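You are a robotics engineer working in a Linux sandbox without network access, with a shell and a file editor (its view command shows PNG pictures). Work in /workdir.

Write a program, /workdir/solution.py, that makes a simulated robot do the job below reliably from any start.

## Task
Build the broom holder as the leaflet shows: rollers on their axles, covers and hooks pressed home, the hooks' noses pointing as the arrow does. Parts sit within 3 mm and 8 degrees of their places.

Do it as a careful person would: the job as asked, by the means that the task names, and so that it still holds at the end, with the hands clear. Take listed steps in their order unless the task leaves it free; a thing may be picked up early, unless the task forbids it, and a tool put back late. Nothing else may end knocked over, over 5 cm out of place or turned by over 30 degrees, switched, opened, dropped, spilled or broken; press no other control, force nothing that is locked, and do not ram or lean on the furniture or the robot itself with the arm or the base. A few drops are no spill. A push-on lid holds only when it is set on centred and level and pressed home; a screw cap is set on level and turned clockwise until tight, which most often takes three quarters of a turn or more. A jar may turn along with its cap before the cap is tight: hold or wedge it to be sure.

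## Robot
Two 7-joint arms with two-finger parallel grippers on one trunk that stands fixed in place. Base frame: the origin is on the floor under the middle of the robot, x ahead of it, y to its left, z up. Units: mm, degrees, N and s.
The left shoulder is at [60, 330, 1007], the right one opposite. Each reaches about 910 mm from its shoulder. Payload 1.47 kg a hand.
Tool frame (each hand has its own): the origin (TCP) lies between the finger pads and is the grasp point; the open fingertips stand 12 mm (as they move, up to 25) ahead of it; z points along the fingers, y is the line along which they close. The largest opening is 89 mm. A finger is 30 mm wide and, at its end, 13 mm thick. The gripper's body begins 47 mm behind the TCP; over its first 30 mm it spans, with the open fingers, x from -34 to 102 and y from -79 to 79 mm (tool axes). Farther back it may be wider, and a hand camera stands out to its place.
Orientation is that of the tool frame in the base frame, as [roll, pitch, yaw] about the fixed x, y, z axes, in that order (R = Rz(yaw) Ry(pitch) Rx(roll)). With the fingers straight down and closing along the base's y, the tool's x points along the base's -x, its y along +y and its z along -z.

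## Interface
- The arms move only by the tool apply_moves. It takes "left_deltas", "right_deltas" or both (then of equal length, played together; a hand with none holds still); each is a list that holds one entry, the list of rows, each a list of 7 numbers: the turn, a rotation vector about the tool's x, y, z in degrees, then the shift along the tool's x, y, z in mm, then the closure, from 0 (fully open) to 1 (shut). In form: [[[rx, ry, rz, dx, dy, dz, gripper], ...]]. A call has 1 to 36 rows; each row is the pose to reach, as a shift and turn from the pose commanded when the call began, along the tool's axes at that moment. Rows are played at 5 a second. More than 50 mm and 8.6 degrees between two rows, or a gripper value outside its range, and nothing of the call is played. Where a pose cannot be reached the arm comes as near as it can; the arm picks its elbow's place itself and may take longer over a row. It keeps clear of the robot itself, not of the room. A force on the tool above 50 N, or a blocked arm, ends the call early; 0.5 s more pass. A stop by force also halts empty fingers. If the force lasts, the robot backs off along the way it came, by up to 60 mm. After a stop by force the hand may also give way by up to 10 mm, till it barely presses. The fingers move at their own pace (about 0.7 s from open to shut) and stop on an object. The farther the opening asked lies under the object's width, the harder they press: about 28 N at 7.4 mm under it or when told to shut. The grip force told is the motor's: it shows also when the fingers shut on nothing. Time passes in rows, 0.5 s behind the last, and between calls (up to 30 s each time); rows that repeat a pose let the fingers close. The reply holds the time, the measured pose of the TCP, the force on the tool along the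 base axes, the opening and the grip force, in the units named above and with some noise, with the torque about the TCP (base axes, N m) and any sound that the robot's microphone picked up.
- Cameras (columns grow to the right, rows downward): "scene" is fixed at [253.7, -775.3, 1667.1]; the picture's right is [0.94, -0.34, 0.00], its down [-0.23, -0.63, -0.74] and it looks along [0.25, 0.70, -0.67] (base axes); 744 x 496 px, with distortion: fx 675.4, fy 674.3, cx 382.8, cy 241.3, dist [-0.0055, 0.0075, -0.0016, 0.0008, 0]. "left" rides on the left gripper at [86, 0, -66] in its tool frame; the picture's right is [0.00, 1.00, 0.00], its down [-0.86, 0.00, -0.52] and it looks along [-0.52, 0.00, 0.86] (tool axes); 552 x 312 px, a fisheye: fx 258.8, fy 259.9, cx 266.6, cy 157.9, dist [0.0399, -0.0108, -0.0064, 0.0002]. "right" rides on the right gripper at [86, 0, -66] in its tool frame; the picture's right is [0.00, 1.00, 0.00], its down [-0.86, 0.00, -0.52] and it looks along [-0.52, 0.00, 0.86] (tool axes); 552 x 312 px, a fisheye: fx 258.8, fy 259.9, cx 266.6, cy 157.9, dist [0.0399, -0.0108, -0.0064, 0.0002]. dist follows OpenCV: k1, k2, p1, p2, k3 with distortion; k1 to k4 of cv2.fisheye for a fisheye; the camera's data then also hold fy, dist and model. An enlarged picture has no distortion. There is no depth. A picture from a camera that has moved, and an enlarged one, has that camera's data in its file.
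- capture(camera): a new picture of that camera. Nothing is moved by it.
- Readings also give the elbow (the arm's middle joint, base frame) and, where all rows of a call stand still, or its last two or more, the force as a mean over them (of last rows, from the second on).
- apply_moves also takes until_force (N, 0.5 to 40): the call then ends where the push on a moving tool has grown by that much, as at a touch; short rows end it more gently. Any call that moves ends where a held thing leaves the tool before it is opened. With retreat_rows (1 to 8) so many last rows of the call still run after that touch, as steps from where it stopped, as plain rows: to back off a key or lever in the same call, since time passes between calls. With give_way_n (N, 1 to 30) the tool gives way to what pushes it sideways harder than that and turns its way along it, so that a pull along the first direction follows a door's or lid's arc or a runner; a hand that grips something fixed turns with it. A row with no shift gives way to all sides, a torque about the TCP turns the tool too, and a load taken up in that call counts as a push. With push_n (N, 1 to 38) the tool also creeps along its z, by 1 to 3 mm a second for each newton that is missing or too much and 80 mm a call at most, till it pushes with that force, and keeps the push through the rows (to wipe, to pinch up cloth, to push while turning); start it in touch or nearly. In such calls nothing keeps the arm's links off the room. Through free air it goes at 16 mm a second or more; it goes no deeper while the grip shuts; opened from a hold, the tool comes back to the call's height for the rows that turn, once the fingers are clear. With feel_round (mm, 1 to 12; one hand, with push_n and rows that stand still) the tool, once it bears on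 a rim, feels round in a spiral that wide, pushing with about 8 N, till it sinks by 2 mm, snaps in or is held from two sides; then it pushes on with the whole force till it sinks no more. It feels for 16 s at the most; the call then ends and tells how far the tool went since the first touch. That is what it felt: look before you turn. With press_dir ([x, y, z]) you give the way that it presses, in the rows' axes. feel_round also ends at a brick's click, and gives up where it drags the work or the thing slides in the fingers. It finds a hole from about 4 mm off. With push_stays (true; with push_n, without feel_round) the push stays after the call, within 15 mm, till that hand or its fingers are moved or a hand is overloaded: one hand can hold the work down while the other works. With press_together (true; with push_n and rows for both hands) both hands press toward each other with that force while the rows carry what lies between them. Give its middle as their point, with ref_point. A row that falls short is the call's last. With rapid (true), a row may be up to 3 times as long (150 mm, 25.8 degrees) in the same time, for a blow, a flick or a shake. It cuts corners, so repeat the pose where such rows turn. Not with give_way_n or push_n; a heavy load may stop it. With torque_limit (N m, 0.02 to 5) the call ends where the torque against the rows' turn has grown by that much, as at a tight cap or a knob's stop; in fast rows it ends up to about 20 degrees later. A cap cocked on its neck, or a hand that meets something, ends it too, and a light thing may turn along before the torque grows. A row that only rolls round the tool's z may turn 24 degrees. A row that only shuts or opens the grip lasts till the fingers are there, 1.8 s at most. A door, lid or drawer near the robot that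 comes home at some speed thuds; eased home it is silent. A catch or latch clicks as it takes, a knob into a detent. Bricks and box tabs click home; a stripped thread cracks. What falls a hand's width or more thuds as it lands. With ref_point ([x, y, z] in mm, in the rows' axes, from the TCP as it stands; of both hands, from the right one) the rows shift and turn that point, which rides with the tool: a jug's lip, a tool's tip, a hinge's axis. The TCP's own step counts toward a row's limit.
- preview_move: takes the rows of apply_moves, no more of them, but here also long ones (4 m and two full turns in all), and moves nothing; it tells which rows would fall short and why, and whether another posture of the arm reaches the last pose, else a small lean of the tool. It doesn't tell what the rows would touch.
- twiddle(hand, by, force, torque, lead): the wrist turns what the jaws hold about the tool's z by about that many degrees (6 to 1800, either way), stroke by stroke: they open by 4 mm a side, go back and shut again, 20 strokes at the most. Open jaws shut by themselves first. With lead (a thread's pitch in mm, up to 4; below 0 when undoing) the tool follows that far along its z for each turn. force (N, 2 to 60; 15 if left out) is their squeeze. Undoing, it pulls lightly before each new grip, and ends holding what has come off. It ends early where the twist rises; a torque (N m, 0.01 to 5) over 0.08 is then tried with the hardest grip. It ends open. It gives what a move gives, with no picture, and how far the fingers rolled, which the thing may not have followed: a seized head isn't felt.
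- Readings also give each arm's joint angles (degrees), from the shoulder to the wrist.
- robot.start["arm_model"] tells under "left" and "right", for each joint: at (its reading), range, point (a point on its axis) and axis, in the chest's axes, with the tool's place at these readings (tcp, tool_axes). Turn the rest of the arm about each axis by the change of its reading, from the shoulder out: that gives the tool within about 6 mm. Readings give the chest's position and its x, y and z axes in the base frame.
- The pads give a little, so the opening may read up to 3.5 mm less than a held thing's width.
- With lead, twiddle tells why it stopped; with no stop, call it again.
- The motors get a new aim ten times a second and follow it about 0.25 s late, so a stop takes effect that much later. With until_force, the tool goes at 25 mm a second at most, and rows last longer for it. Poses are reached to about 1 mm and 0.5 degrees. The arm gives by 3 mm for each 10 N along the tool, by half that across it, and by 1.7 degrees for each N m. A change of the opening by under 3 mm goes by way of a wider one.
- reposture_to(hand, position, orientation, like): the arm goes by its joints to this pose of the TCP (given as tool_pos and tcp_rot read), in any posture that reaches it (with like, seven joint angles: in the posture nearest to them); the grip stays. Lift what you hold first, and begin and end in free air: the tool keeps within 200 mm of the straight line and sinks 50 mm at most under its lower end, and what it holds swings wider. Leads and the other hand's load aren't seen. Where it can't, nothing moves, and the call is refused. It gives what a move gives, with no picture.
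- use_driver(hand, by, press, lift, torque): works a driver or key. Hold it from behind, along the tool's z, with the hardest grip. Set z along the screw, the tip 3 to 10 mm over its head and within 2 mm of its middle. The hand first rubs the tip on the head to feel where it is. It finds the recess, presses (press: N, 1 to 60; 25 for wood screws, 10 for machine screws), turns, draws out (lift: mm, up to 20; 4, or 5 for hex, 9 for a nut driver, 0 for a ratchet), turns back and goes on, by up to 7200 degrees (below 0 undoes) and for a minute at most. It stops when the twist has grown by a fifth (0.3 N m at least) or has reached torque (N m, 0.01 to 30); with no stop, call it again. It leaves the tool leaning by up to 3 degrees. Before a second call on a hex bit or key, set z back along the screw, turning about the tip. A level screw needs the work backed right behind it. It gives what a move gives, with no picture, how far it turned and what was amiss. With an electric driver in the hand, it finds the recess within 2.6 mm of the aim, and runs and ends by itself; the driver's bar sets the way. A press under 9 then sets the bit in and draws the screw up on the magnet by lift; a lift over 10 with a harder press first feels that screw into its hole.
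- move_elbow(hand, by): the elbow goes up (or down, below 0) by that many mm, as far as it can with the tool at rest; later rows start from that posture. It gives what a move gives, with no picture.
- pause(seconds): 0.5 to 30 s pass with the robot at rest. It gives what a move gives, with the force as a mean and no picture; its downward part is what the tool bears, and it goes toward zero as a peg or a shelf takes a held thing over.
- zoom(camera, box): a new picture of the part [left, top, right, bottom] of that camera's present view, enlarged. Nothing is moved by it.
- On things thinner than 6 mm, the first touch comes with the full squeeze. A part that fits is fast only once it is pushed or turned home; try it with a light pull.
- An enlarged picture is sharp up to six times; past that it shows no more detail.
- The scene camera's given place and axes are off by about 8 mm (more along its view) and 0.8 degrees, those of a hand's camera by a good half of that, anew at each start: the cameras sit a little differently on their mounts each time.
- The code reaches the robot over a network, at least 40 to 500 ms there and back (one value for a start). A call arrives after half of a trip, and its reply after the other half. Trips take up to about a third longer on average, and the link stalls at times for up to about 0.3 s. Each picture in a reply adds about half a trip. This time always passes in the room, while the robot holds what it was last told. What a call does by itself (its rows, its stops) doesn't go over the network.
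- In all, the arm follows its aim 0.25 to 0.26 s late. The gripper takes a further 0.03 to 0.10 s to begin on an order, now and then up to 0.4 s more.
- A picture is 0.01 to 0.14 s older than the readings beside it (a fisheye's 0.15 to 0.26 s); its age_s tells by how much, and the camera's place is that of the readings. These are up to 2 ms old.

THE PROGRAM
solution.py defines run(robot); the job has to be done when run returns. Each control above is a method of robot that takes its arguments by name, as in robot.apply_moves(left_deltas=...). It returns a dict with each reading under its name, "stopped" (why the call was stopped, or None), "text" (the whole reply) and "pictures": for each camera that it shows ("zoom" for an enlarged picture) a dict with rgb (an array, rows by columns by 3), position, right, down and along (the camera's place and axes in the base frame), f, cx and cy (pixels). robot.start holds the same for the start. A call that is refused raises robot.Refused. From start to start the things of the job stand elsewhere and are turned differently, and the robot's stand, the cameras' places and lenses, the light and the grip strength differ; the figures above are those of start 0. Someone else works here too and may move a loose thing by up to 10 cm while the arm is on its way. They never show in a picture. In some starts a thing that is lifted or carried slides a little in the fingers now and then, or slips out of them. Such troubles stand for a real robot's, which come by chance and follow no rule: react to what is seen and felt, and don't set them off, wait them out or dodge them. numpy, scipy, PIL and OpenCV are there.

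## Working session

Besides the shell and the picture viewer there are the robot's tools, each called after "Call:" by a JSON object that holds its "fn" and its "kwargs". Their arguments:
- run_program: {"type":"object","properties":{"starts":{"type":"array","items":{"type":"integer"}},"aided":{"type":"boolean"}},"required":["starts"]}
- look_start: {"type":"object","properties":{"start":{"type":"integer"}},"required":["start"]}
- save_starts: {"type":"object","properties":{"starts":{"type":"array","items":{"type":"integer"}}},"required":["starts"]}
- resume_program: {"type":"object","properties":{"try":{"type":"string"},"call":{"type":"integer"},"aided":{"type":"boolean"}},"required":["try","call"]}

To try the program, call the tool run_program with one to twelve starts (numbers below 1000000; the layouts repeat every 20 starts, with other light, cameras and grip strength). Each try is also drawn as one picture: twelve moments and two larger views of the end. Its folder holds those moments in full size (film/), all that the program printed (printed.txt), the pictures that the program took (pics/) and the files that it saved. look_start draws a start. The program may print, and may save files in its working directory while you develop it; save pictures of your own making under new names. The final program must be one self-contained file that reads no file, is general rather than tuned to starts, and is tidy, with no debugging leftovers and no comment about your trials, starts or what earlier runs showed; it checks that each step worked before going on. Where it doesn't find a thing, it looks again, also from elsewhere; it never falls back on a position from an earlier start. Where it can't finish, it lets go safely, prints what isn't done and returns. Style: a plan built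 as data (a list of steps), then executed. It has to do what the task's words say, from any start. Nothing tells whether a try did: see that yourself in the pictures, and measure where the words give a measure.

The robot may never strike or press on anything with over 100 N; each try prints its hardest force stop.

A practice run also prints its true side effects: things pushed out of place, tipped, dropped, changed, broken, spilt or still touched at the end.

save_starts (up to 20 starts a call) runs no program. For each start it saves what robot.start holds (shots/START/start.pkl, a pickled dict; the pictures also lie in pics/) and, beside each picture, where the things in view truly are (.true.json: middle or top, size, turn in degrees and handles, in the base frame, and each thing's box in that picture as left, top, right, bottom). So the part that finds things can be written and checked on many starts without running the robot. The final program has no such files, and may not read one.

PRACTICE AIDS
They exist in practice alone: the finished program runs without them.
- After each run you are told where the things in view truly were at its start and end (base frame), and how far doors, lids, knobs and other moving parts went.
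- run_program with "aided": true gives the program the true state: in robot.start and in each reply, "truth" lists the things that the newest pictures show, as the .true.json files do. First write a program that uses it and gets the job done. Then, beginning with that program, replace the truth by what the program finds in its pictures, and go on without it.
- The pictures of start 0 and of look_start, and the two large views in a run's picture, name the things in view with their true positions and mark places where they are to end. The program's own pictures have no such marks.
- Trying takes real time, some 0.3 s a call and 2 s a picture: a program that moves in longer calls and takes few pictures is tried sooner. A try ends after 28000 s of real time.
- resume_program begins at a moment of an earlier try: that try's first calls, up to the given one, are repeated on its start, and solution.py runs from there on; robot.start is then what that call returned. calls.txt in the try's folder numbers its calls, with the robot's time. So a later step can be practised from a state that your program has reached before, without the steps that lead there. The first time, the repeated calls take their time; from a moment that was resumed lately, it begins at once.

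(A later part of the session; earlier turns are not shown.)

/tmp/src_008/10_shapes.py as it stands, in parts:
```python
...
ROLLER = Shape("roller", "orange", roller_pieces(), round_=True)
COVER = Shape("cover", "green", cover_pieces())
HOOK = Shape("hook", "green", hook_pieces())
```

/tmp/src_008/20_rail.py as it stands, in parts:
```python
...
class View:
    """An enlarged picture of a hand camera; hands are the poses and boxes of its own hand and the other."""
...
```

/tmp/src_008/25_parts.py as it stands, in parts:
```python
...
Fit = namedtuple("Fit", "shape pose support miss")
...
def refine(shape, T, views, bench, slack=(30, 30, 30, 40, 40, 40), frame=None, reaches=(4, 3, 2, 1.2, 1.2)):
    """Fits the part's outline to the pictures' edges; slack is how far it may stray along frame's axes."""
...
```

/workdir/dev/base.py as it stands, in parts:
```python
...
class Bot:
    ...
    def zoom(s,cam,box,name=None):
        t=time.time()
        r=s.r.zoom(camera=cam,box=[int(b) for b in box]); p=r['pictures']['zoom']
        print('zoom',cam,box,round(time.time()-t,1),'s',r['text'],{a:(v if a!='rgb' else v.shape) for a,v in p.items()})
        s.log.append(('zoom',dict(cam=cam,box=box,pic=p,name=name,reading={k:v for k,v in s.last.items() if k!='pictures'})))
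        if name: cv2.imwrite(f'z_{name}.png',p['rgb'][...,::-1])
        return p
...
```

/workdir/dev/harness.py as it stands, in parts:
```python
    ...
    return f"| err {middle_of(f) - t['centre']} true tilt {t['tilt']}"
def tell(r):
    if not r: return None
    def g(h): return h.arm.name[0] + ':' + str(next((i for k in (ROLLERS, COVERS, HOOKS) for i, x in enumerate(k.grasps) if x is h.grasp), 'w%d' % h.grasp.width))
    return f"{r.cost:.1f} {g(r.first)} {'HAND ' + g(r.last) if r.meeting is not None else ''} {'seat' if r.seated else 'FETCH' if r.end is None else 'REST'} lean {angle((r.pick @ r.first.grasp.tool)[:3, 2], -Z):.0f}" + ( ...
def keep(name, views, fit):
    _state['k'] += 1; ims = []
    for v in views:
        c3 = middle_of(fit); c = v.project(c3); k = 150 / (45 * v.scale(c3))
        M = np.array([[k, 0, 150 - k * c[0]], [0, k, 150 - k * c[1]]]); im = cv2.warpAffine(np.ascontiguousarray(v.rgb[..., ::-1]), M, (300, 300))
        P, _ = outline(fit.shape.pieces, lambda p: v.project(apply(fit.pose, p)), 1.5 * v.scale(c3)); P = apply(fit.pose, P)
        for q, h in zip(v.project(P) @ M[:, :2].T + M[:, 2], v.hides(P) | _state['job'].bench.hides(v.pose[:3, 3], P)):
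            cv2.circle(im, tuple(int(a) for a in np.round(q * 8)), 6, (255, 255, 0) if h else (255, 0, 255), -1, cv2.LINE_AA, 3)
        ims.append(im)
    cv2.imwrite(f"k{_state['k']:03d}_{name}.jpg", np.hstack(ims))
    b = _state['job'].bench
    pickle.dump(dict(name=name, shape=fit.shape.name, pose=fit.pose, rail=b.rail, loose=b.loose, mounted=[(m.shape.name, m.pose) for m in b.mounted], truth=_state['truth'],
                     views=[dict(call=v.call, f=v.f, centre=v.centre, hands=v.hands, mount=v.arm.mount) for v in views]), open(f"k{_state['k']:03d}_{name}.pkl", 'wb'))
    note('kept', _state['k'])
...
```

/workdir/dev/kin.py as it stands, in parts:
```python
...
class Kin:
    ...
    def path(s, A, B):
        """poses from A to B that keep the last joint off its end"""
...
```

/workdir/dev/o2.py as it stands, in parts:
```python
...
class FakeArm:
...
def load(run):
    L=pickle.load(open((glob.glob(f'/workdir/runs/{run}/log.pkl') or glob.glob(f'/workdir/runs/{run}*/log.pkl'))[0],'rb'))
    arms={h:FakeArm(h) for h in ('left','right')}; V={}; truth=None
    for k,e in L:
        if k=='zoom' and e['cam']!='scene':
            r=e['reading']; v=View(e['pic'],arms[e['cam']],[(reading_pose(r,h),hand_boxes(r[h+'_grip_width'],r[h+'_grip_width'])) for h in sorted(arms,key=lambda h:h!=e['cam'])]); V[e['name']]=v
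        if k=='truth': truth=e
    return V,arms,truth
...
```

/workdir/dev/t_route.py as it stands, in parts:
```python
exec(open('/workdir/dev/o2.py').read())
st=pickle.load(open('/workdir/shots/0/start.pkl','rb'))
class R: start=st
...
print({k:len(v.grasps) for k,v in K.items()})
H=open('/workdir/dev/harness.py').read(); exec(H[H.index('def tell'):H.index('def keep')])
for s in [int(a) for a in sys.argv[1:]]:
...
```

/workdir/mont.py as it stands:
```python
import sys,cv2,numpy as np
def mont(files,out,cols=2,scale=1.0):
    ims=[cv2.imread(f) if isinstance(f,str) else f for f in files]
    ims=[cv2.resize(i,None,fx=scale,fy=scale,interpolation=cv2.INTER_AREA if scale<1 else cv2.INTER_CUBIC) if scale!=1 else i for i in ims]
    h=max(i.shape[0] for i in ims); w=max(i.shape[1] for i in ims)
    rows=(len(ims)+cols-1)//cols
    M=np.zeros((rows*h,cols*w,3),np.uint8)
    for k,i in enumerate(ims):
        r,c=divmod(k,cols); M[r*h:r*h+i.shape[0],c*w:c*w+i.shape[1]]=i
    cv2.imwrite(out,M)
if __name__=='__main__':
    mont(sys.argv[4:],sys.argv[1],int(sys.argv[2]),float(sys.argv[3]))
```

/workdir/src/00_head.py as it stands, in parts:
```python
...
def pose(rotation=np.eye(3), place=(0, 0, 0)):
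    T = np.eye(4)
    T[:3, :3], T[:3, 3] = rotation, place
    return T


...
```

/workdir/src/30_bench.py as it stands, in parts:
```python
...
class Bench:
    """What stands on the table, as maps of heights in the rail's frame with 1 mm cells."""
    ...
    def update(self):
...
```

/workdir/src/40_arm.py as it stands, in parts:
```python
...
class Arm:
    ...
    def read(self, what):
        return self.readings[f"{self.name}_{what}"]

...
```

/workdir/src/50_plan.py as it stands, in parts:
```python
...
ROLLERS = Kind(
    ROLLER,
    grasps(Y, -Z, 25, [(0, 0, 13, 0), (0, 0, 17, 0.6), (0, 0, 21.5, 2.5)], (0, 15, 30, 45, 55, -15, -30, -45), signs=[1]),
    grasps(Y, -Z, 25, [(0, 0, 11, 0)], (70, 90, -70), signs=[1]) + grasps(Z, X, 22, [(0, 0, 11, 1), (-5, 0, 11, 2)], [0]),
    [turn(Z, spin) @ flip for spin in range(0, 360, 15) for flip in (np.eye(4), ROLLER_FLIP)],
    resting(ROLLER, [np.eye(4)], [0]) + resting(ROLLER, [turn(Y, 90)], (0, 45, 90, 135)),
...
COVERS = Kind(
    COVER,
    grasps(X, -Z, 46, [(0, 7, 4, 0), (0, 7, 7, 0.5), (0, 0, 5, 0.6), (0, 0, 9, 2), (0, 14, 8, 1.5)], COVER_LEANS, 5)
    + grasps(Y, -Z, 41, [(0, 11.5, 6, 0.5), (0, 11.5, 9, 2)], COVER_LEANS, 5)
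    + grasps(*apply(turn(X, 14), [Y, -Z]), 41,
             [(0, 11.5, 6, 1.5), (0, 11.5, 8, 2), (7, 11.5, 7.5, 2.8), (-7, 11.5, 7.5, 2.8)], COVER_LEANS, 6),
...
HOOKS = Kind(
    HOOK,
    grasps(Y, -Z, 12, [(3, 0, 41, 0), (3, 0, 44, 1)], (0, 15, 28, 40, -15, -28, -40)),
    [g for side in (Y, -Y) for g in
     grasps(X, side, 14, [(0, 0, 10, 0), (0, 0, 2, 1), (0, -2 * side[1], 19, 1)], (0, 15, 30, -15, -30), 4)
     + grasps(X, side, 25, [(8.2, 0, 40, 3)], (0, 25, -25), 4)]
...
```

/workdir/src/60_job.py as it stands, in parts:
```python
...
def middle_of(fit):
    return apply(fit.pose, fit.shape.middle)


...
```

```bash
cd /workdir && cat > dev/lg.sh <<'E'
#!/bin/bash
# lg.sh run from-pattern [lines]
grep -v "^# kept\|^# register" runs/$1/log.txt | sed -n "/$2/,\$p" | head -${3:-70} | sed -E "s/^([0-9]+) [0-9]+s apply/\1/; s/ q \[[^]]*\]//; s/\{'until_force': ([0-9]+)\}/uf\1/; s/, / /g" | cut -c1-${4:-200}
E
chmod +x dev/lg.sh; dev/lg.sh 010_start17 "left cover" 48; echo; dev/lg.sh 010_start17 "left hook" 62
```

```text
# ===== the left cover pressed home
139 r 16  p [391.0 -447.7 989.2] F [-0.1 0.0 0.3] w 89.0
140 l 6  p [453.4 487.2 881.2] F [0.0 -0.1 -0.1] w 88.1
142 l 7  p [434.8 319.8 882.4] F [0.5 -0.9 0.2] w 88.1
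144 l 8  p [575.2 456.3 886.0] F [-0.1 0.0 0.3] w 88.1
# examine cover [498.9 392.5 776.5] sup 0.95 miss 0.13 at [497.6 392.5 768.5] tilt 17 | err [-0.4 -0.5  0.5] true tilt 17
# route 1.2 l:39  seat lean 5/12 z 794
146 l 16  p [496.3 392.8 833.4] F [0.4 0.6 0.0] w 57.8
# take sup 0.96 miss 0.13 at [497.8 392.4 768.3] tilt 17 moved 0.3
148 l 4  p [496.8 391.3 817.0] F [-0.9 0.0 0.6] w 57.8
149 l 8 uf6 p [497.2 392.0 790.5] F [0.6 0.3 -0.2] w 57.8
150 l 5  p [497.3 392.0 790.5] F [0.0 -0.6 -0.4] w 45.9
# gripped 45.9 46
151 l 5  p [495.9 390.4 820.8] F [0.0 -0.6 0.2] w 45.9
152 l 22  p [598.8 110.1 839.4] F [0.0 -0.4 -0.4] w 45.9
# load 1 sup 0.94 miss 0.14 at [598.5 117.  817.8] tilt 1 change [-0.9  0.3  0.4 -1.2 -0.6  0.5] | err [-0.5  1.  -1.2] true tilt 1
154 l 4  p [597.7 108.7 827.4] F [-0.1 0.2 -0.1] w 45.9
155 l 3  p [598.0 107.2 828.9] F [0.1 -0.9 -0.4] w 45.9
156 l 8 uf8 p [598.5 107.7 823.3] F [-2.0 2.6 2.6] w 45.9 stopped in row 6 (left hand): the force on the tool changed by as much as was asked; the commanded pose now lies on the row's line as far alon
# put_in [0.8 0.3 7. ]
157 l 11 uf16 p [598.1 107.8 815.7] F [-2.9 3.9 9.4] w 45.9 heard: snap
# pushed 16 [ 0.5  0.4 -0.6] [-2.9 3.9 9.4]
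158 l 10 uf30 p [598.7 106.8 810.0] F [-8.1 7.4 20.7] w 45.9
# pushed 30 [ 1.  -0.6 -6.3] [-8.1 7.4 20.7]
159 l 5  p [598.4 106.8 810.2] F [0.2 -0.1 -0.1] w 57.5
160 l 5  p [597.4 106.6 840.0] F [-0.2 -0.8 -0.4] w 57.5
161 l 5  p [590.8 158.1 931.9] F [0.8 0.3 0.0] w 88.7
163 l 15  p [584.6 211.6 903.1] F [0.0 -0.3 -0.2] w 88.7
165 l 16  p [500.7 99.1 906.2] F [-0.3 -0.7 -0.3] w 88.7
# seat sup 0.88 miss 0.19 at [598.2 114.8 794.3] tilt 3 [ 0.4  0.7  0.3 -3.3  0.3 -0.4] | err [-0.8  0.8  0.3] true tilt 3
167 l 20  p [606.2 102.8 856.0] F [0.1 -0.2 0.2] w 0.0
168 l 4  p [605.2 102.1 843.9] F [-0.6 0.1 -0.2] w 0.0
169 l 16 uf5 p [604.7 100.4 831.2] F [-0.3 -0.1 0.1] w 0.0 stopped in row 10 (left hand): the force on the tool changed by as much as was asked; the commanded pose now lies on the row's line as far al
# pressed 5 [-0.2 -1.1  0.7] [-0.3 -0.1 0.1]
170 l 10 uf30 p [605.4 99.9 830.7] F [-13.0 4.9 24.6] w 0.0
# pressed 30 [ 0.5 -1.6  0.2] [-13.0 4.9 24.6]
171 l 4  p [605.1 102.8 839.8] F [-0.5 -0.2 -0.6] w 0.0
172 l 5  p [551.6 131.0 930.2] F [0.2 0.7 0.7] w 88.9
174 l 11  p [540.8 192.2 907.4] F [0.5 -0.2 0.0] w 88.9
176 l 24  p [506.2 147.3 906.4] F [0.8 -0.1 -0.2] w 88.9
# seat sup 0.91 miss 0.18 at [598.3 114.1 794.7] tilt 0 [ 0.4  0.1  0.1 -0.4 -0.4 -0.4] | err [-0.7  0.1  0.7] true tilt 0
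# ===== the right cover pressed home
178 l 10  p [667.9 365.8 915.3] F [-0.4 -0.2 0.1] w 88.9
180 l 16  p [628.5 467.4 879.8] F [-0.5 0.0 -0.3] w 88.9
182 l 19  p [587.1 316.2 885.1] F [-0.4 0.7 0.1] w 88.9
# examine cover [672.5 372.5 772.3] sup 0.85 miss 0.18 at [671.8 369.5 770.6] tilt 5 | err [-0.2  0.5  0.6] true tilt 5
# route 5.6 l:21  seat lean 5/0 z 794
184 l 16  p [663.0 363.0 840.8] F [-0.3 0.0 0.2] w 58.2

# ===== the left hook pressed home
224 r 7  p [509.1 44.1 884.6] F [-1.0 -0.1 0.1] w 88.3
226 r 12  p [573.4 -99.4 860.9] F [-0.2 0.5 -0.1] w 88.3
228 r 11  p [458.3 -149.7 878.8] F [-0.8 -0.8 -0.6] w 88.3
# examine hook [470.9 -46.  770.6] sup 0.86 miss 0.25 at [465.4 -47.4 768.6] tilt 91 | err [ 0.4 -0.4 -0.4] true tilt 92
# route 6.7 l:92 HAND r:23 seat lean 16/28 z 772
230 r 24  p [388.7 -449.2 989.1] F [0.1 0.2 -0.2] w 88.3
231 l 18  p [470.5 -52.0 835.2] F [0.6 0.6 1.2] w 25.3
# take sup 0.90 miss 0.17 at [465.5 -47.4 768.7] tilt 91 moved 0.35
233 l 4  p [470.3 -52.1 817.8] F [0.4 0.9 0.3] w 25.3
234 l 8 uf6 p [471.7 -53.4 790.9] F [0.3 0.3 0.8] w 25.3
235 l 3 uf6 p [470.8 -53.7 791.9] F [0.9 -0.4 0.2] w 25.3
236 l 5  p [470.9 -53.7 791.9] F [-0.8 0.4 -0.2] w 14.2
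# gripped 14.2 14
237 l 5  p [470.2 -54.0 821.3] F [-0.1 -0.5 -0.7] w 14.2
238 l 20  p [512.4 51.2 866.2] F [0.1 0.8 -0.3] w 14.2
240 r 13  p [504.8 -99.0 997.8] F [0.0 0.3 -0.3] w 88.3
242 r 19  p [429.7 -45.5 938.1] F [0.0 -1.0 0.5] w 88.3
243 662s move_ r 0 {'hand': 'right' 'by': 200} p [429.3 -45.3 938.3] F [-0.3 0.9 -0.7] w 88.3 right hand out of reach approached as far as the arm can: row 1
# load 3 sup 0.88 miss 0.22 at [519.3  35.7 849. ] tilt 59 change [-0.4  0.3 -0.1 -1.   0.2 -0.9] | err [-0.7  0.7 -0. ] true tilt 59
245 r 22  p [552.4 -18.0 902.0] F [0.0 -0.7 0.6] w 24.0
246 672s move_ r 0 {'hand': 'right' 'by': 200} p [552.5 -18.4 902.2] F [0.3 -0.6 0.2] w 24.0 right hand out of reach approached as far as the arm can: row 1
# take sup 0.76 miss 0.32 at [519.2  35.  848.5] tilt 59 moved 1.01
248 r 4  p [546.4 -5.6 889.2] F [0.9 0.6 -0.1] w 24.0
249 r 8 uf6 p [541.6 11.4 871.1] F [0.4 0.6 -0.3] w 24.0
250 r 5  p [541.6 11.4 871.2] F [-0.5 -0.8 -0.6] w 12.5
# gripped 12.5 12
251 l 5  p [512.4 50.9 866.1] F [1.0 0.5 0.5] w 26.0
252 l 5  p [522.3 72.1 897.9] F [-0.6 -0.7 -0.2] w 26.0
253 l 17  p [387.7 450.6 989.1] F [-0.3 0.7 -1.3] w 89.1
254 696s move_ l 0 {'hand': 'left' 'by': 200} p [387.3 451.1 989.1] F [-0.3 -0.2 -0.9] w 89.1 left hand out of reach approached as far as the arm can: row 1
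255 r 12  p [566.7 195.3 859.2] F [-0.2 0.1 -0.8] w 12.5
256 705s move_ r 0 {'hand': 'right' 'by': 200} p [566.3 196.2 860.1] F [0.1 0.7 -0.2] w 12.5 right hand out of reach approached as far as the arm can: row 1
258 l 15  p [411.3 292.0 891.8] F [0.5 1.2 -0.2] w 89.1
260 l 9  p [636.2 322.1 855.0] F [-0.2 -0.1 -0.4] w 89.1
# load 3 sup 0.85 miss 0.18 at [570.9 195.8 818.4] tilt 1 change [-1.8  0.7  1.8  0.8 -0.1 -0.5] | err [-2.1 -0.2 -2.6] true tilt 1
262 r 3  p [565.9 193.7 850.2] F [0.3 0.0 -0.3] w 12.5
263 r 8 uf8 p [565.8 192.6 840.8] F [-2.2 -1.3 5.3] w 12.5
# put_in [-1.1 -0.5  3.4]
264 r 10 uf16 p [566.6 193.3 835.2] F [-2.5 -1.2 12.5] w 12.5 heard: snap
# pushed 16 [ 0.1  0.4 -2.2] [-2.5 -1.2 12.5]
265 r 11 uf30 p [569.2 194.2 833.2] F [-4.8 -6.8 24.8] w 12.5
# pushed 30 [ 3.7  1.3 -4.3] [-4.8 -6.8 24.8]
266 r 5  p [570.1 194.2 832.8] F [0.2 -0.5 -0.7] w 24.7
267 r 5  p [567.0 191.8 851.9] F [0.4 -0.5 0.2] w 24.7
268 r 21  p [389.0 -449.6 985.9] F [1.5 -1.0 1.1] w 88.3
269 756s move_ r 0 {'hand': 'right' 'by': 200} p [389.4 -448.8 986.0] F [0.6 -0.3 0.4] w 88.3 right hand out of reach approached as far as the arm can: row 1
270 759s repos r 0 {'hand': 'right' 'position': [389.4 -448.8 986.0] 'orientation': [180.0 -14.9 -0.2] 'like': [0 -30 0 140 0 55 0]} p [389.5 -448.9 986.0] F [0.2 -0.7 0.3] w 88.3
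271 l 9  p [586.1 308.8 879.4] F [0.9 0.7 0.4] w 89.1
273 l 8  p [473.1 148.5 900.3] F [-0.2 -0.8 0.5] w 89.1
275 l 8  p [662.8 218.2 904.6] F [0.3 0.3 -0.1] w 89.1
# seat sup 0.92 miss 0.19 at [573.5 193.7 796.5] tilt 2 [ 1.8 -0.1  0.2 -1.   2.2 -1.3] | err [-0.5 -0.3  0.5] true tilt 3
277 l 14  p [572.2 193.7 869.6] F [-0.6 -0.2 -0.6] w 0.1
278 l 4  p [574.2 193.5 859.4] F [-0.2 -0.1 0.7] w 0.1
279 l 17 uf5 p [573.5 193.0 845.3] F [0.7 -0.2 0.7] w 0.1 stopped in row 11 (left hand): the force on the tool changed by as much as was asked; the commanded pose now lies on the row's line as far alo
# pressed 5 [-0.5 -0.5  0.1] [0.7 -0.2 0.7]
280 l 10 uf30 p [579.1 192.7 844.5] F [-3.5 1.5 21.7] w 0.1
# pressed 30 [ 5.1 -0.8 -0.7] [-3.5 1.5 21.7]
281 l 4  p [569.4 194.5 858.9] F [-0.1 -0.6 0.0] w 0.1
282 l 6  p [558.8 89.8 898.8] F [-0.5 0.5 0.7] w 89.0
284 l 8  p [541.9 290.6 905.5] F [0.1 0.2 -0.3] w 89.0
286 l 16  p [471.9 170.4 907.9] F [-0.3 -0.2 -1.0] w 89.0
```

```bash
cd /workdir && grep -B1 -h "move_" runs/010_start17/log.txt | sed -E 's/F \[[^]]*\] //' | cut -c1-260 | head -24; grep -c "move_" runs/010_start*/log.txt; grep -h "short\|SETBACK" runs/010_start*/log.txt | sed -E 's/F \[[^]]*\] //' | grep -v move_ | cut -c1-270; grep -h "^# load\|^# register" runs/010_start17/log.txt | cut -c1-150 | tail -32; ls runs/010_start17/*load.jpg
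```

```text
1 5s apply l 28  p [390.7, 450.6, 987.9] w 89.0 q [17, -43, -35, 148, -24, 56, -1]
2 7s move_ l 0 {'hand': 'left', 'by': 200} p [390.9, 450.4, 987.5] w 89.0 q [-12, -36, -10, 149, 0, 52, -21] left hand out of reach, approached as far as the arm can: row 1
3 12s apply r 28  p [436.7, -140.2, 1032.3] w 88.9 q [2, -39, 30, 153, -5, 25, 36]
4 14s move_ r 0 {'hand': 'right', 'by': 200} p [436.6, -139.7, 1032.8] w 88.9 q [23, -34, 9, 151, -33, 30, 57] right hand out of reach, approached as far as the arm can: row 1
--
20 59s apply r 18  p [392.7, -451.0, 988.3] w 88.9 q [48, -66, -52, 144, -51, 76, 21]
21 61s move_ r 0 {'hand': 'right', 'by': 200} p [392.8, -450.8, 988.3] w 88.9 q [-2, -37, -19, 149, -8, 52, -14] right hand out of reach, approached as far as the arm can: row 1
--
36 98s apply l 7  p [353.8, 292.6, 1032.4] w 89.0 q [40, -81, -21, 169, -49, 58, 44]
37 99s move_ l 0 {'hand': 'left', 'by': 200} p [353.8, 292.6, 1032.2] w 89.0 q [18, -77, -6, 172, -22, 45, 25] left hand out of reach, approached as far as the arm can: row 1
39 103s apply l 7  p [351.9, 449.1, 1033.8] w 89.0 q [6, -77, -36, 167, -33, 46, -3]
40 104s move_ l 0 {'hand': 'left', 'by': 200} p [352.0, 448.7, 1034.1] w 89.0 q [-26, -65, -7, 168, 21, 43, -42] left hand out of reach, approached as far as the arm can: row 1
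--
43 111s apply r 15  p [345.8, -6.6, 1031.8] w 88.9 q [1, -44, 54, 143, 2, 38, 54]
44 114s move_ r 0 {'hand': 'right', 'by': 200} p [346.3, -6.8, 1031.9] w 88.9 q [46, -24, 15, 140, -42, 49, 86] right hand out of reach, approached as far as the arm can: row 1
--
48 121s apply r 7  p [353.4, -329.0, 1032.6] w 88.9 q [35, -86, -26, 170, -49, 60, 36]
49 122s move_ r 0 {'hand': 'right', 'by': 200} p [353.4, -328.8, 1032.3] w 88.9 q [15, -80, -14, 172, -26, 47, 19] right hand out of reach, approached as far as the arm can: row 1
--
51 128s apply r 6  p [390.0, -451.4, 990.1] w 88.9 q [18, -44, -36, 148, -25, 57, 0]
52 129s move_ r 0 {'hand': 'right', 'by': 200} p [390.0, -450.7, 990.2] w 88.9 q [-4, -37, -16, 149, -6, 53, -16] right hand out of reach, approached as far as the arm can: row 1
--
91 217s apply l 11  p [356.4, 150.4, 1035.7] w 88.1 q [-12, -77, 48, 159, 44, 50, 4]
92 218s move_ l 0 {'hand': 'left', 'by': 200} p [356.4, 151.1, 1036.1] w 88.1 q [31, -53, 12, 161, -25, 41, 55] left hand out of reach, approached as far as the arm can: row 1
runs/010_start17/log.txt:22
runs/010_start18/log.txt:27
runs/010_start3/log.txt:21
runs/010_start7/log.txt:20
# SETBACK the part is no longer where it was
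# SETBACK the part is not in the fingers
# SETBACK the part is not seen well in the fingers
# SETBACK the part is not on its seat
# SETBACK no hook is found that can be picked
# SETBACK the part is not seen well in the fingers
# SETBACK the part is no longer where it was
# SETBACK the part does not come to lie well
# register 3 [ 0.6 -1.3] [2.2, 2.3, 3.9]
# register 4 [1.2 0.2] [2.3, 2.3, 3.4, 2.3]
# register 2 [-0.7 -0.2] [2.1, 5.9]
# register 4 [0.9 0.8] [1.8, 1.7, 1.7, 2.3]
# register 2 [0.2 0.2] [1.6, 2.1]
# load 3 sup 0.91 miss 0.19 at [598.  -18.  818.7] tilt 2 change [ 0.2 -0.1 -0.1  1.2  1.2  0. ] | err [0.  0.  0.7] true tilt 1
# register 1 [-1.1  1.2] [1.9]
# register 3 [-0.4 -0.3] [1.9, 3.5, 3.9]
# register 3 [-1.2 -0.3] [2.8, 2.4, 5.0]
# register 3 [1.8 0.2] [3.6, 3.2, 5.0]
# register 1 [-2.1  0.5] [1.9]
# register 2 [-1.4  0.5] [1.8, 4.3]
# load 3 sup 0.88 miss 0.22 at [519.3  35.7 849. ] tilt 59 change [-0.4  0.3 -0.1 -1.   0.2 -0.9] | err [-0.7  0.7 -0. ] true tilt 59
# register 1 [-3.2 -2.2] [2.0]
# register 2 [-1.5 -1.4] [4.2, 2.7]
# load 3 sup 0.85 miss 0.18 at [570.9 195.8 818.4] tilt 1 change [-1.8  0.7  1.8  0.8 -0.1 -0.5] | err [-2.1 -0.2 -2.6] true tilt 1
# register 1 [-0.2  0.5] [1.7]
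# load 3 sup 0.82 miss 0.27 at [519.4  33.3 847.8] tilt 59 change [ 0.5  0.4 -0.   0.1  0.5 -0.9] | err [-0.6  0.3  0.8] true tilt 59
# register 1 [-0.4  0.6] [2.4]
# register 3 [0.6 0. ] [3.4, 4.1, 5.1]
# register 2 [ 1.1 -1.5] [2.5, 2.0]
# load 3 sup 0.73 miss 0.32 at [572.5  70.  819.2] tilt 1 change [ 0.2 -0.   0.8  1.7  0.2 -3. ] | err [ 0.5 -0.   0.2] true tilt 0
# register 1 [1.  2.7] [2.6]
# register 1 [-0.7  1.1] [1.9]
# register 1 [0.8 0.7] [5.8]
# register 1 [0.2 1.2] [3.0]
# register 1 [-0.6  0.6] [4.1]
# register 2 [ 0.3 -0.4] [2.9, 4.7]
# load 3 sup 0.88 miss 0.22 at [520.   34.5 849.4] tilt 51 change [-0.3 -0.3  0.   0.6 -0.3 -0.5] | err [0.  0.5 0.4] true tilt 51
# register 1 [2.1 0.1] [1.9]
# register 1 [ 0.1 -1.4] [1.6]
# load 3 sup 0.86 miss 0.20 at [571.  -55.6 819.4] tilt 1 change [-0.3 -1.4  0.3  1.4 -0.7  0.7] | err [-0.  -0.6 -0.6] true tilt 1
runs/010_start17/k003_load.jpg
runs/010_start17/k009_load.jpg
runs/010_start17/k013_load.jpg
runs/010_start17/k018_load.jpg
runs/010_start17/k023_load.jpg
runs/010_start17/k025_load.jpg
runs/010_start17/k030_load.jpg
runs/010_start17/k032_load.jpg
runs/010_start17/k037_load.jpg
runs/010_start17/k039_load.jpg
```

```bash
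cd /workdir && head -8 runs/010_start17/calls.txt | cut -c1-200; ls runs/010_start17/pics | sed -n '7,14p'; ls runs/010_start17/pics | wc -l; grep -c zoom runs/010_start17/calls.txt; cat runs/010_start17/pics/$(ls runs/010_start17/pics | sed -n 7p) | head -c 600; echo; dev/lg.sh 010_start18 "middle hook" 100 | grep -v "move_"
```

```text
1 6.3 s apply_moves
2 7.6 s move_elbow
3 13.9 s apply_moves
4 15.3 s move_elbow
5 15.4 s zoom
6 17.3 s apply_moves
7 17.5 s zoom
8 23.6 s apply_moves
007_zoom.json
007_zoom.png
009_zoom.json
009_zoom.png
012_zoom.json
012_zoom.png
014_zoom.json
014_zoom.png
252
123
{"position": [456.9, -139.5, 1139.3], "right": [-0.0009, -1.0, -0.0014], "down": [-0.9826, 0.0012, -0.1855], "along": [0.1855, 0.0013, -0.9826], "f": 348.0, "cx": 254.0, "cy": 280.4, "age_s": 0.219}
# ===== the middle hook pressed home
267 l 18  p [387.4 449.6 987.0] F [0.4 0.8 -0.2] w 88.5
269 r 13  p [586.5 -137.8 887.0] F [0.6 0.4 0.2] w 88.9
271 r 15  p [483.1 -121.2 881.6] F [-0.1 -1.0 0.1] w 88.9
273 r 24  p [490.5 -172.9 880.4] F [-0.6 0.9 -0.1] w 88.9
# examine hook [ 583.6 -138.2  771.2] sup 0.90 miss 0.20 at [ 588.8 -140.5  769.5] tilt 91 | err [-0.2 -0.5  0.5] true tilt 92
# route 6.5 l:82 HAND r:17 seat lean 16/40 z 772
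275 r 13  p [390.2 -452.3 987.6] F [0.5 0.1 0.4] w 88.9
276 l 26  p [599.2 -130.3 832.1] F [-0.2 0.2 -0.4] w 25.5
# take sup 0.93 miss 0.18 at [ 588.3 -140.1  769.3] tilt 91 moved 0.83
278 l 4  p [597.7 -131.3 816.5] F [0.3 0.4 0.5] w 25.5
279 l 3  p [597.3 -129.9 817.3] F [0.1 -0.4 -0.2] w 25.5
280 l 8 uf6 p [598.3 -128.6 790.3] F [-0.4 0.0 0.8] w 25.5
281 l 3 uf6 p [597.4 -130.4 791.5] F [0.0 -0.8 -0.8] w 25.5
282 l 5  p [597.2 -130.4 791.1] F [-0.9 0.0 -0.8] w 14.0
# gripped 14.0 14
283 l 4  p [598.1 -130.0 821.7] F [-0.9 0.0 0.2] w 14.0
284 l 19  p [606.6 78.1 858.1] F [-0.6 -0.2 -0.3] w 0.0 stopped in row 19 (left hand): the held thing left the tool; the commanded pose is now the measured one
# SETBACK the part is not in the fingers
285 l 6  p [611.0 90.0 915.5] F [0.4 0.2 0.2] w 0.0
286 l 14  p [386.0 450.0 985.8] F [-0.2 -0.3 -0.5] w 88.3
287 r 6  p [384.5 -453.2 1047.0] F [0.8 0.2 0.7] w 88.9
288 r 4  p [391.6 -449.6 985.4] F [-0.4 0.4 0.1] w 88.9
289 l 10  p [432.4 192.8 1035.8] F [0.0 0.0 0.1] w 88.3
292 l 7  p [433.9 354.1 1028.7] F [0.2 0.5 -0.4] w 88.3
294 l 7  p [431.3 515.5 1034.0] F [-0.1 -0.1 0.1] w 88.3
297 l 6  p [390.1 450.2 988.5] F [-0.6 0.4 0.1] w 88.3
298 r 17  p [428.1 57.5 1033.4] F [0.2 -0.7 -1.6] w 88.9
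301 r 7  p [433.3 -107.6 1031.6] F [0.5 -0.3 0.1] w 88.9
303 r 7  p [427.5 -265.8 1035.2] F [-0.9 0.8 -0.2] w 88.9
# survey [('green' [(-91.0 -320.0 1171) (-71.0 -86.0 1276)]) ('orange' [])]
305 r 13  p [584.7 29.9 881.5] F [0.3 0.2 0.2] w 88.9
307 r 9  p [575.6 -51.7 884.7] F [0.4 0.0 0.6] w 88.9
309 r 24  p [536.3 -21.0 882.6] F [-0.4 -0.2 -0.5] w 88.9
# examine hook [620.9  30.7 773. ] sup 0.89 miss 0.23 at [623.9  36.6 769.7] tilt 92 | err [-0.1 -0.4  0.7] true tilt 92
# route 10.6 l:w14  FETCH lean 0
311 r 20  p [388.6 -449.5 985.8] F [0.0 -0.1 -0.3] w 88.9
312 l 17  p [614.0 36.5 838.3] F [-0.1 0.7 0.2] w 20.3
# take sup 0.96 miss 0.12 at [624.   36.3 769.5] tilt 92 moved 0.48
314 l 4  p [615.3 39.4 821.1] F [0.6 0.8 -0.5] w 20.3
315 l 8 uf6 p [613.7 39.5 794.4] F [0.2 0.6 0.0] w 20.3
316 l 3 uf6 p [614.4 37.2 794.8] F [0.0 0.2 -1.0] w 20.3
317 l 5  p [614.5 37.3 794.9] F [0.4 0.0 0.4] w 14.4
# gripped 14.4 14
318 l 4  p [613.8 38.9 825.8] F [0.3 0.5 0.2] w 14.4
319 l 9  p [588.7 36.7 813.9] F [0.1 -0.3 -0.4] w 14.4
320 l 11 uf3 p [588.2 37.6 794.7] F [0.7 -0.4 -0.2] w 14.4 stopped in row 9 (left hand): the force on the tool changed by as much as was asked; the commanded pose now lies on the row's line as far alo
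321 l 5  p [587.8 36.7 794.6] F [-0.8 0.2 -0.1] w 26.3
322 l 5  p [588.8 37.6 834.0] F [-0.5 0.1 0.4] w 26.3
323 l 16  p [385.3 449.9 984.7] F [-0.3 -0.3 -0.3] w 88.8
324 r 10  p [588.7 -304.3 877.6] F [0.0 0.4 -0.2] w 88.9
326 r 7  p [508.5 -150.3 878.1] F [0.6 0.1 0.0] w 88.9
328 r 23  p [503.1 -177.5 881.5] F [-0.3 -0.4 0.0] w 88.9
# examine hook [ 598.7 -200.9  770.6] sup 0.92 miss 0.18 at [ 596.8 -206.3  769.6] tilt 92 | err [-0.2 -0.3  0.6] true tilt 92
# route 7.6 r:79 HAND l:14 seat lean 3/0 z 772
330 r 33  p [610.3 -215.5 833.0] F [0.0 0.2 0.3] w 25.5
# take sup 0.94 miss 0.16 at [ 597.5 -205.9  769.7] tilt 92 moved 0.91
332 r 4  p [609.9 -214.9 816.7] F [-0.6 -0.6 -0.4] w 25.5
333 r 8 uf6 p [609.8 -214.4 792.0] F [0.1 0.5 0.2] w 25.5
334 r 3 uf6 p [610.6 -214.7 791.1] F [-0.3 0.2 -0.2] w 25.5
335 r 5  p [610.6 -214.7 791.1] F [-0.6 -0.7 -0.1] w 13.7
# gripped 13.7 14
336 r 5  p [609.7 -215.2 820.0] F [0.4 0.6 -0.1] w 13.7
337 r 12  p [609.7 38.9 855.7] F [0.7 -0.6 0.6] w 13.7
339 l 17  p [714.9 172.1 879.7] F [0.1 -0.6 0.4] w 88.8
341 l 6  p [614.4 181.4 917.1] F [0.2 0.2 0.1] w 88.8
# load 3 sup 0.29 miss 0.42 at [621.2  63.4 842.4] tilt 56 change [ 0.4 -0.5  4.1 -6.6  0.2 -2.9] | err [-4.8 -0.6 13.4] true tilt 103
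# SETBACK the part is not seen well in the fingers
# ===== the right hook pressed home
343 r 18  p [387.8 -450.4 989.8] F [0.3 -0.6 0.1] w 8.0
345 l 6  p [598.6 75.9 878.2] F [0.1 -0.3 -0.6] w 88.8
347 l 9  p [505.7 79.7 875.7] F [0.2 0.6 -0.7] w 88.8
349 l 24  p [548.1 122.0 875.8] F [0.0 1.0 -1.1] w 88.8
# examine hook [595.4  38.3 768.3] sup 0.82 miss 0.18 at [594.8  42.1 768.8] tilt 91 | err [-0.2  0.1 -0.2] true tilt 92
# route 4.3 l:79 HAND r:16 seat lean 1/28 z 772
351 l 11  p [580.0 42.6 833.4] F [0.5 0.5 0.9] w 25.7
# take sup 0.93 miss 0.17 at [595.3  42.1 768.8] tilt 91 moved 0.48
353 l 4  p [578.3 44.9 816.0] F [0.7 -0.2 -1.1] w 25.7
354 l 3  p [580.4 42.5 814.9] F [0.8 -0.3 0.0] w 25.7
355 l 3  p [581.1 42.6 816.3] F [0.8 -0.4 -0.2] w 25.7
356 l 8 uf6 p [578.8 42.8 790.5] F [-0.3 0.1 0.9] w 25.7
357 l 3 uf6 p [580.5 42.5 789.3] F [0.3 0.0 0.4] w 25.7
358 l 5  p [580.5 42.5 789.4] F [0.0 -0.1 0.6] w 14.0
# gripped 14.0 14
359 l 4  p [581.8 43.6 819.9] F [0.2 -0.6 -0.3] w 14.0
360 l 9  p [610.6 77.8 862.9] F [-0.8 -0.7 0.1] w 14.0
362 r 16  p [496.1 6.5 905.3] F [-1.4 -0.4 0.8] w 89.1 heard: thud thud
365 r 8  p [541.9 -48.2 998.0] F [0.1 -0.2 0.1] w 89.1
# load 3 sup 0.83 miss 0.26 at [618.3  60.1 846.7] tilt 74 change [-0.3  0.4  0.1  0.7 -0.7 -0. ] | err [-0.7  0.1 -0.3] true tilt 74
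367 r 15  p [639.3 -7.7 878.3] F [0.0 -0.9 0.6] w 23.6
# take sup 0.94 miss 0.16 at [618.1  59.7 846.7] tilt 74 moved 0.51
369 r 4  p [635.4 6.3 872.9] F [0.3 0.4 -0.8] w 23.6
370 r 3  p [636.9 6.6 871.7] F [0.0 -0.4 -0.9] w 23.6
371 r 8 uf6 p [633.8 28.2 859.5] F [0.4 0.0 0.1] w 23.6
```

```bash
cd /workdir && dev/lg.sh 010_start17 "right roller" 40 | grep "^#"; echo; dev/lg.sh 010_start7 "right roller" 130 | grep  "^#\|uf\|heard" | sed '/left cover/,$d'; echo;  dev/lg.sh 010_start3 "left hook" 300 | grep  "^#\|heard" | grep -v "^# take\|pressed\|pushed"; dev/lg.sh 010_start18 "right hook" 100 | tail -n +26 | grep "^#\|uf\|heard"
```

```text
# ===== the right roller on its axle
# examine roller [462.3 107.1 775.7] sup 0.98 miss 0.10 at [462.1 106.8 773.1] tilt 0 | err [ 0.1 -0.2  0.1] true tilt 0
# route 2.4 r:6  seat lean 30/30 z 779
# take sup 0.01 miss 0.65 at [462.1 106.8 773.1] tilt 0 moved 0.0
# SETBACK the part is no longer where it was
# survey [('green' [(-121.0 -114.0 1237) (-89.0 328.0 1678) (-76.0 -175.0 1324) (-64.0 -345.0 1111) (79.0 299.0 3484)]) ('orange' [(-128.0 -36.0 684)])]
# examine roller [463.   32.5 774.1] sup 0.84 miss 0.19 at [463.   29.5 772.9] tilt 180 | err [ 0.  -0.5 -0.1] true tilt 0
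# route 2.4 r:6  seat lean 30/30 z 779
# take sup 0.96 miss 0.12 at [463.1  29.3 773.1] tilt 0 moved 0.27
# gripped 26.7 25

# ===== the right roller on its axle
# examine roller [719.6 287.  763.9] sup 0.75 miss 0.32 at [720.6 285.8 763.3] tilt 87 | err [-0.4 -0.2  1.3] true tilt 90
# route 10.6 l:w28  FETCH lean 12
# take sup 0.00 miss 0.65 at [720.6 285.8 763.3] tilt 87 moved 0.0
# SETBACK the part is no longer where it was
# survey [('green' [(-128.0 -272.0 997) (-126.0 -6.0 1075) (-115.0 394.0 2998) (-86.0 234.0 2449) (41.0 -318.0 1807)]) ('orange' [(107.0 171.0 880)])]
# examine roller [751.6 238.4 762.9] sup 0.94 miss 0.17 at [753.1 237.8 762.5] tilt 90 | err [ 0.1 -0.2  0.5] true tilt 90
# route 11.0 l:w33  FETCH lean 12
# take sup 0.92 miss 0.16 at [753.1 237.7 762.3] tilt 90 moved 0.14
116 l 8 uf6 p [743.1 235.8 780.7] F [-0.3 -0.1 -1.3] w 39.9
# gripped 32.5 33
120 l 12 uf3 p [533.1 -104.3 792.6] F [0.3 0.5 0.3] w 32.5 stopped in row 10 (left hand): the force on the tool changed by as much as was asked; the commanded pose now lies on the row's line as far al
# examine roller [ 544.7 -108.   775.3] sup 0.80 miss 0.26 at [ 540.1 -111.9  774.2] tilt 91 | err [0.1 0.1 0.2] true tilt 90
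# route 10.1 l:w34  FETCH lean 12
# take sup 0.91 miss 0.20 at [ 540.  -111.6  774.1] tilt 91 moved 0.43
135 l 8 uf6 p [536.8 -109.4 791.1] F [-0.2 -0.4 1.0] w 41.1
# gripped 33.2 34
139 l 11 uf3 p [536.4 -108.9 791.3] F [-0.6 -1.1 0.6] w 33.2 stopped in row 9 (left hand): the force on the tool changed by as much as was asked; the commanded pose now lies on the row's line as far a
# examine roller [ 539.  -108.9  774.3] sup 0.83 miss 0.22 at [ 539.1 -111.3  774.1] tilt 90 | err [ 0.1 -0.3  0.1] true tilt 90
# route 10.0 r:w34  FETCH lean 12
# take sup 0.78 miss 0.29 at [ 539.  -111.   774.1] tilt 90 moved 0.35
153 r 8 uf6 p [542.2 -113.1 790.9] F [-0.4 0.6 -0.9] w 41.0
# gripped 33.4 34
157 r 11 uf3 p [543.2 -27.7 790.9] F [0.1 0.2 0.4] w 33.4 stopped in row 9 (right hand): the force on the tool changed by as much as was asked; the commanded pose now lies on the row's line as far alo
# SETBACK the part does not come to lie well

# examine hook [576.9 -52.1 770.4] sup 0.86 miss 0.24 at [573.1 -57.3 769.4] tilt 92 | err [ 0.1 -0.3  0.4] true tilt 92
# route 11.5 l:w24  FETCH lean 12
# gripped 24.5 24
# examine hook [510.7 -56.4 768.4] sup 0.77 miss 0.26 at [512.  -53.9 768.8] tilt 92 | err [-0.   0.1 -0.2] true tilt 92
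# route 5.3 l:79 HAND r:17 seat lean 3/40 z 773
# gripped 14.6 14
# load 3 sup 0.80 miss 0.33 at [571.2  34.8 848.4] tilt 58 change [ 0.2  0.6 -0.5 -2.9  1.  -0.1] | err [ 0.2 -0.2  0.4] true tilt 59
# gripped 12.3 12
# load 3 sup 0.83 miss 0.26 at [619.6 191.3 817.9] tilt 2 change [-2.2  0.6  1.2 -1.2 -1.8 -0.8] | err [-1.4 -0.7 -2.1] true tilt 1
# put_in [0.2 0.1 3.1]
266 r 10 uf30 p [612.6 194.6 831.6] F [-5.5 -6.5 21.3] w 12.3 heard: snap
# seat sup 0.82 miss 0.30 at [622.  194.5 796.9] tilt 0 [ 1.6  1.  -0.  -0.3  0.1  0.3] | err [-0.  -0.5  0.9] true tilt 0
# seat sup 0.83 miss 0.23 at [621.4 194.2 797.1] tilt 1 [ 1.4  1.1 -0.   0.7 -0.8  0.4] | err [-0.6  0.2  0.1] true tilt 1
# examine hook [ 534.8 -145.3  770.4] sup 0.93 miss 0.17 at [ 532.9 -150.9  768.7] tilt 91 | err [-0.1  0.1 -0.3] true tilt 92
# route 6.3 l:64 HAND r:15 seat lean 2/15 z 772
# gripped 13.8 14
# load 3 sup 0.32 miss 0.52 at [571.3  34.4 847.7] tilt 72 change [-1.4 -1.1 -0.8  2.6 -0.2  1.4] | err [1.3 2.4 6.7] true tilt 90
# SETBACK the part is not seen well in the fingers
# survey [('green' [(-106.0 81.0 1024) (4.0 -354.0 2017)]) ('orange' [])]
# examine hook [535.2 149.4 770.7] sup 0.93 miss 0.17 at [536.8 144.2 769.1] tilt 91 | err [0.8 0.2 0.1] true tilt 92
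# route 5.5 l:64 HAND r:15 seat lean 2/15 z 772
# gripped 14.0 14
# load 3 sup 0.80 miss 0.30 at [568.4  33.  847.1] tilt 72 change [-0.1 -0.2  0.4  0.3 -0.4  0.8] | err [-0.6  0.   0.1] true tilt 73
# gripped 12.3 12
# load 3 sup 0.79 miss 0.26 at [618.6  68.4 821.4] tilt 1 change [-1.3  1.  -0.4  0.  -1.2  0.3] | err [-1.4 -1.6  0.4] true tilt 1
# put_in [ 0.1 -0.4  4.4]
373 r 11 uf16 p [616.6 70.8 831.3] F [-4.6 -2.6 8.9] w 12.3 heard: snap
# seat sup 0.82 miss 0.25 at [621.4  70.2 796.7] tilt 1 [ 0.1  0.5  0.1 -0.7  1.3  0.6] | err [-1.6 -0.8  0.7] true tilt 1
# seat sup 0.80 miss 0.31 at [622.1  69.5 795.9] tilt 1 [ 1.9 -0.1 -1.  -0.6 -1.2  0.4] | err [ 0.1 -0.5 -1.1] true tilt 1
# examine hook [ 648.5 -287.   771.2] sup 0.87 miss 0.23 at [ 654.1 -284.7  768.8] tilt 91 | err [ 0.1  0.3 -0.2] true tilt 92
# route 10.9 r:w54  FETCH lean 0
# gripped 54.8 54
# examine hook [541.6 -96.9 770.4] sup 0.93 miss 0.18 at [546.6 -94.5 768.6] tilt 91 | err [-0.4  0.5 -0.4] true tilt 92
# route 4.1 l:79 HAND r:15 seat lean 1/15 z 772
# gripped 13.8 14
# load 3 sup 0.87 miss 0.23 at [569.9  34.3 849. ] tilt 73 change [ 0.1  0.4 -0.6 -1.2  0.2 -0.4] | err [-0.1  0.3  1. ] true tilt 74
# gripped 12.4 12
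# load 3 sup 0.71 miss 0.32 at [620.4 -55.4 820.6] tilt 1 change [-0.4  0.8  0.  -0.1 -1.4  0.3] | err [-0.6 -1.4 -0.4] true tilt 1
# put_in [-0.2 -0.1  4.9]
454 r 10 uf16 p [615.6 -53.7 832.2] F [-3.6 -2.9 8.6] w 12.4 heard: snap
# seat sup 0.80 miss 0.31 at [622.8 -52.3 796.2] tilt 2 [ 1.   2.5 -0.1  0.9  1.4  2. ] | err [-0.2  0.7  0.2] true tilt 2
# seat sup 0.73 miss 0.34 at [622.7 -53.  796.1] tilt 1 [ 1.5  1.  -0.4 -1.   0.3  1.8] | err [ 0.7 -0.  -0.9] true tilt 1
371 r 8 uf6 p [633.8 28.2 859.5] F [0.4 0.0 0.1] w 23.6
372 r 3 uf6 p [632.7 28.6 859.8] F [0.0 -0.5 0.6] w 23.6
# gripped 12.2 12
# load 3 sup 0.82 miss 0.24 at [669.7  -4.1 818.9] tilt 3 change [-1.4  1.3 -0.  -3.1 -1.8  0.2] | err [-2.3 -1.1 -1.1] true tilt 1
385 r 9 uf8 p [665.3 -6.0 842.5] F [-0.3 0.1 1.2] w 12.2 stopped in row 6 (right hand): the force on the tool changed by as much as was asked; the commanded pose now lies on the row's line as far alon
# put_in [ 1.6 -0.7  9.6]
386 r 10 uf16 p [666.6 -5.3 841.5] F [-3.1 -2.3 15.6] w 12.2
# pushed 16 [3.4 0.5 8.6] [-3.1 -2.3 15.6]
387 r 10 uf30 p [671.1 -4.9 839.2] F [1.2 -0.3 22.3] w 12.2
# pushed 30 [9.  1.4 6.3] [1.2 -0.3 22.3]
# seat sup 0.10 miss 0.42 at [669.7  -0.  797.1] tilt 11 [ -5.1   6.7   2.7  -0.7  10.6 -14.5] | err [-31.3   1.   21.1] true tilt 68
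# SETBACK the part is not on its seat
# survey [('green' [(16.0 -118.0 1210)]) ('orange' [])]
# examine hook [701.5  -1.7 782.7] sup 0.83 miss 0.28 at [700.5  -1.5 776.8] tilt 68 | err [-0.5 -0.5  0.8] true tilt 68
# route None
# SETBACK no hook is found that can be picked
```

```bash
cd /workdir && cat > dev/o3.py <<'E'
exec(open('/workdir/dev/o2.py').read())
SH={'roller':ROLLER,'cover':COVER,'hook':HOOK}; KD={'roller':ROLLERS,'cover':COVERS,'hook':HOOKS}
class R0: start=pickle.load(open('/workdir/shots/0/start.pkl','rb'))
H=open('/workdir/dev/harness.py').read(); exec(H[H.index('def tell'):H.index('def keep')])
def kept(path,raw=True):
    d=pickle.load(open(path,'rb')); run=os.path.dirname(path)
    calls=[int(l.split()[0]) for l in open(run+'/calls.txt') if 'zoom' in l]; pics=sorted(glob.glob(run+'/pics/*zoom.png'),key=lambda f:int(os.path.basename(f).split('_')[0])); M=dict(zip(calls,pics))
    V=[]
    for v in d['views']:
        j=json.load(open(M[v['call']][:-3]+'json')); a=FakeArm('x'); a.mount=v['mount']
        w=View(dict(rgb=cv2.imread(M[v['call']])[...,::-1].copy(),f=v['f'],cx=j['cx'] if raw else v['centre'][0],cy=j['cy'] if raw else v['centre'][1]),a,v['hands']); V.append(w)
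    B=Bench(d['rail']); B.loose=d['loose']; B.mounted=[Fit(SH[n],p,1,0) for n,p in d['mounted']]; B.update()
    f=Fit(SH[d['shape']],d['pose'],1,0); T=[t for t in d['truth'] if t['name'].split()[-1]==d['shape']]
    t=min(T,key=lambda t:np.linalg.norm(middle_of(f)-t['centre'])) if T else None
    return f,V,B,t,d
E
cat > /tmp/w.py <<'E'
exec(open('/workdir/dev/o3.py').read())
E={}
for p in sorted(glob.glob('runs/010*/k*_load.pkl')+glob.glob('runs/010*/k*_seat.pkl')):
    f,V,B,t,d=kept(p)
    if np.linalg.norm(middle_of(f)-t['centre'])>5: continue
    g=refine(f.shape,f.pose,V,B,(6,6,6,8,8,8),None,(4,3,2,1.2,1.2))
    E.setdefault((d['name'],d['shape'],f.pose[2,2]>0.95),[]).append(np.r_[middle_of(f)-t['centre'],middle_of(g)-t['centre'],g.support,len(V)])
for k,v in E.items():
    v=np.array(v); print(k,len(v),'reg mean',v[:,:3].mean(0),'sd',v[:,:3].std(0),'| raw mean',v[:,3:6].mean(0),'sd',v[:,3:6].std(0),'max',np.abs(v[:,3:6]).max(0),'sup',v[:,6].min().round(2),v[:,6].mean().round(2),'views',v[:,7].astype(int).tolist() if k[0]=='load' else '')
E
python /tmp/w.py
```

```text
('load', 'roller', np.True_) 7 reg mean [-0.4  -0.37 -0.38] sd [0.28 0.38 0.4 ] | raw mean [-0.25 -0.21 -0.17] sd [0.41 0.43 0.34] max [0.62 0.83 0.53] sup 0.84 0.94 views [1, 3, 1, 3, 1, 3, 1]
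('seat', 'roller', np.True_) 7 reg mean [-0.09  0.32 -0.07] sd [0.76 0.29 0.26] | raw mean [0.14 0.   0.12] sd [0.2  0.22 0.24] max [0.45 0.35 0.47] sup 0.92 0.94 views 
('load', 'cover', np.True_) 8 reg mean [-0.44 -0.19 -0.6 ] sd [0.41 0.68 0.98] | raw mean [-0.09 -0.17 -0.65] sd [0.4  0.59 0.94] max [0.64 0.93 2.61] sup 0.78 0.87 views [1, 3, 1, 3, 3, 3, 3, 3]
('seat', 'cover', np.True_) 16 reg mean [-0.55  0.17  0.23] sd [0.68 0.75 0.63] | raw mean [ 0.04 -0.05  0.49] sd [0.26 0.3  0.49] max [0.49 0.71 1.34] sup 0.82 0.88 views 
('load', 'hook', np.False_) 11 reg mean [-0.32  0.06  0.17] sd [0.34 0.36 0.49] | raw mean [-0.32  0.06  0.17] sd [0.34 0.36 0.5 ] max [0.7  0.73 1.03] sup 0.8 0.84 views [3, 3, 3, 3, 3, 3, 3, 3, 3, 3, 3]
('load', 'hook', np.True_) 11 reg mean [-0.94 -0.65 -0.8 ] sd [0.82 0.7  0.94] | raw mean [-0.32  0.01  0.1 ] sd [0.43 0.36 0.5 ] max [1.28 0.67 0.88] sup 0.69 0.79 views [3, 3, 3, 3, 3, 3, 3, 3, 3, 3, 3]
('seat', 'hook', np.True_) 20 reg mean [-0.14 -0.29 -0.11] sd [0.55 0.41 0.59] | raw mean [-0.1  -0.11  0.06] sd [0.28 0.39 0.45] max [0.56 0.68 0.95] sup 0.74 0.85 views 
```

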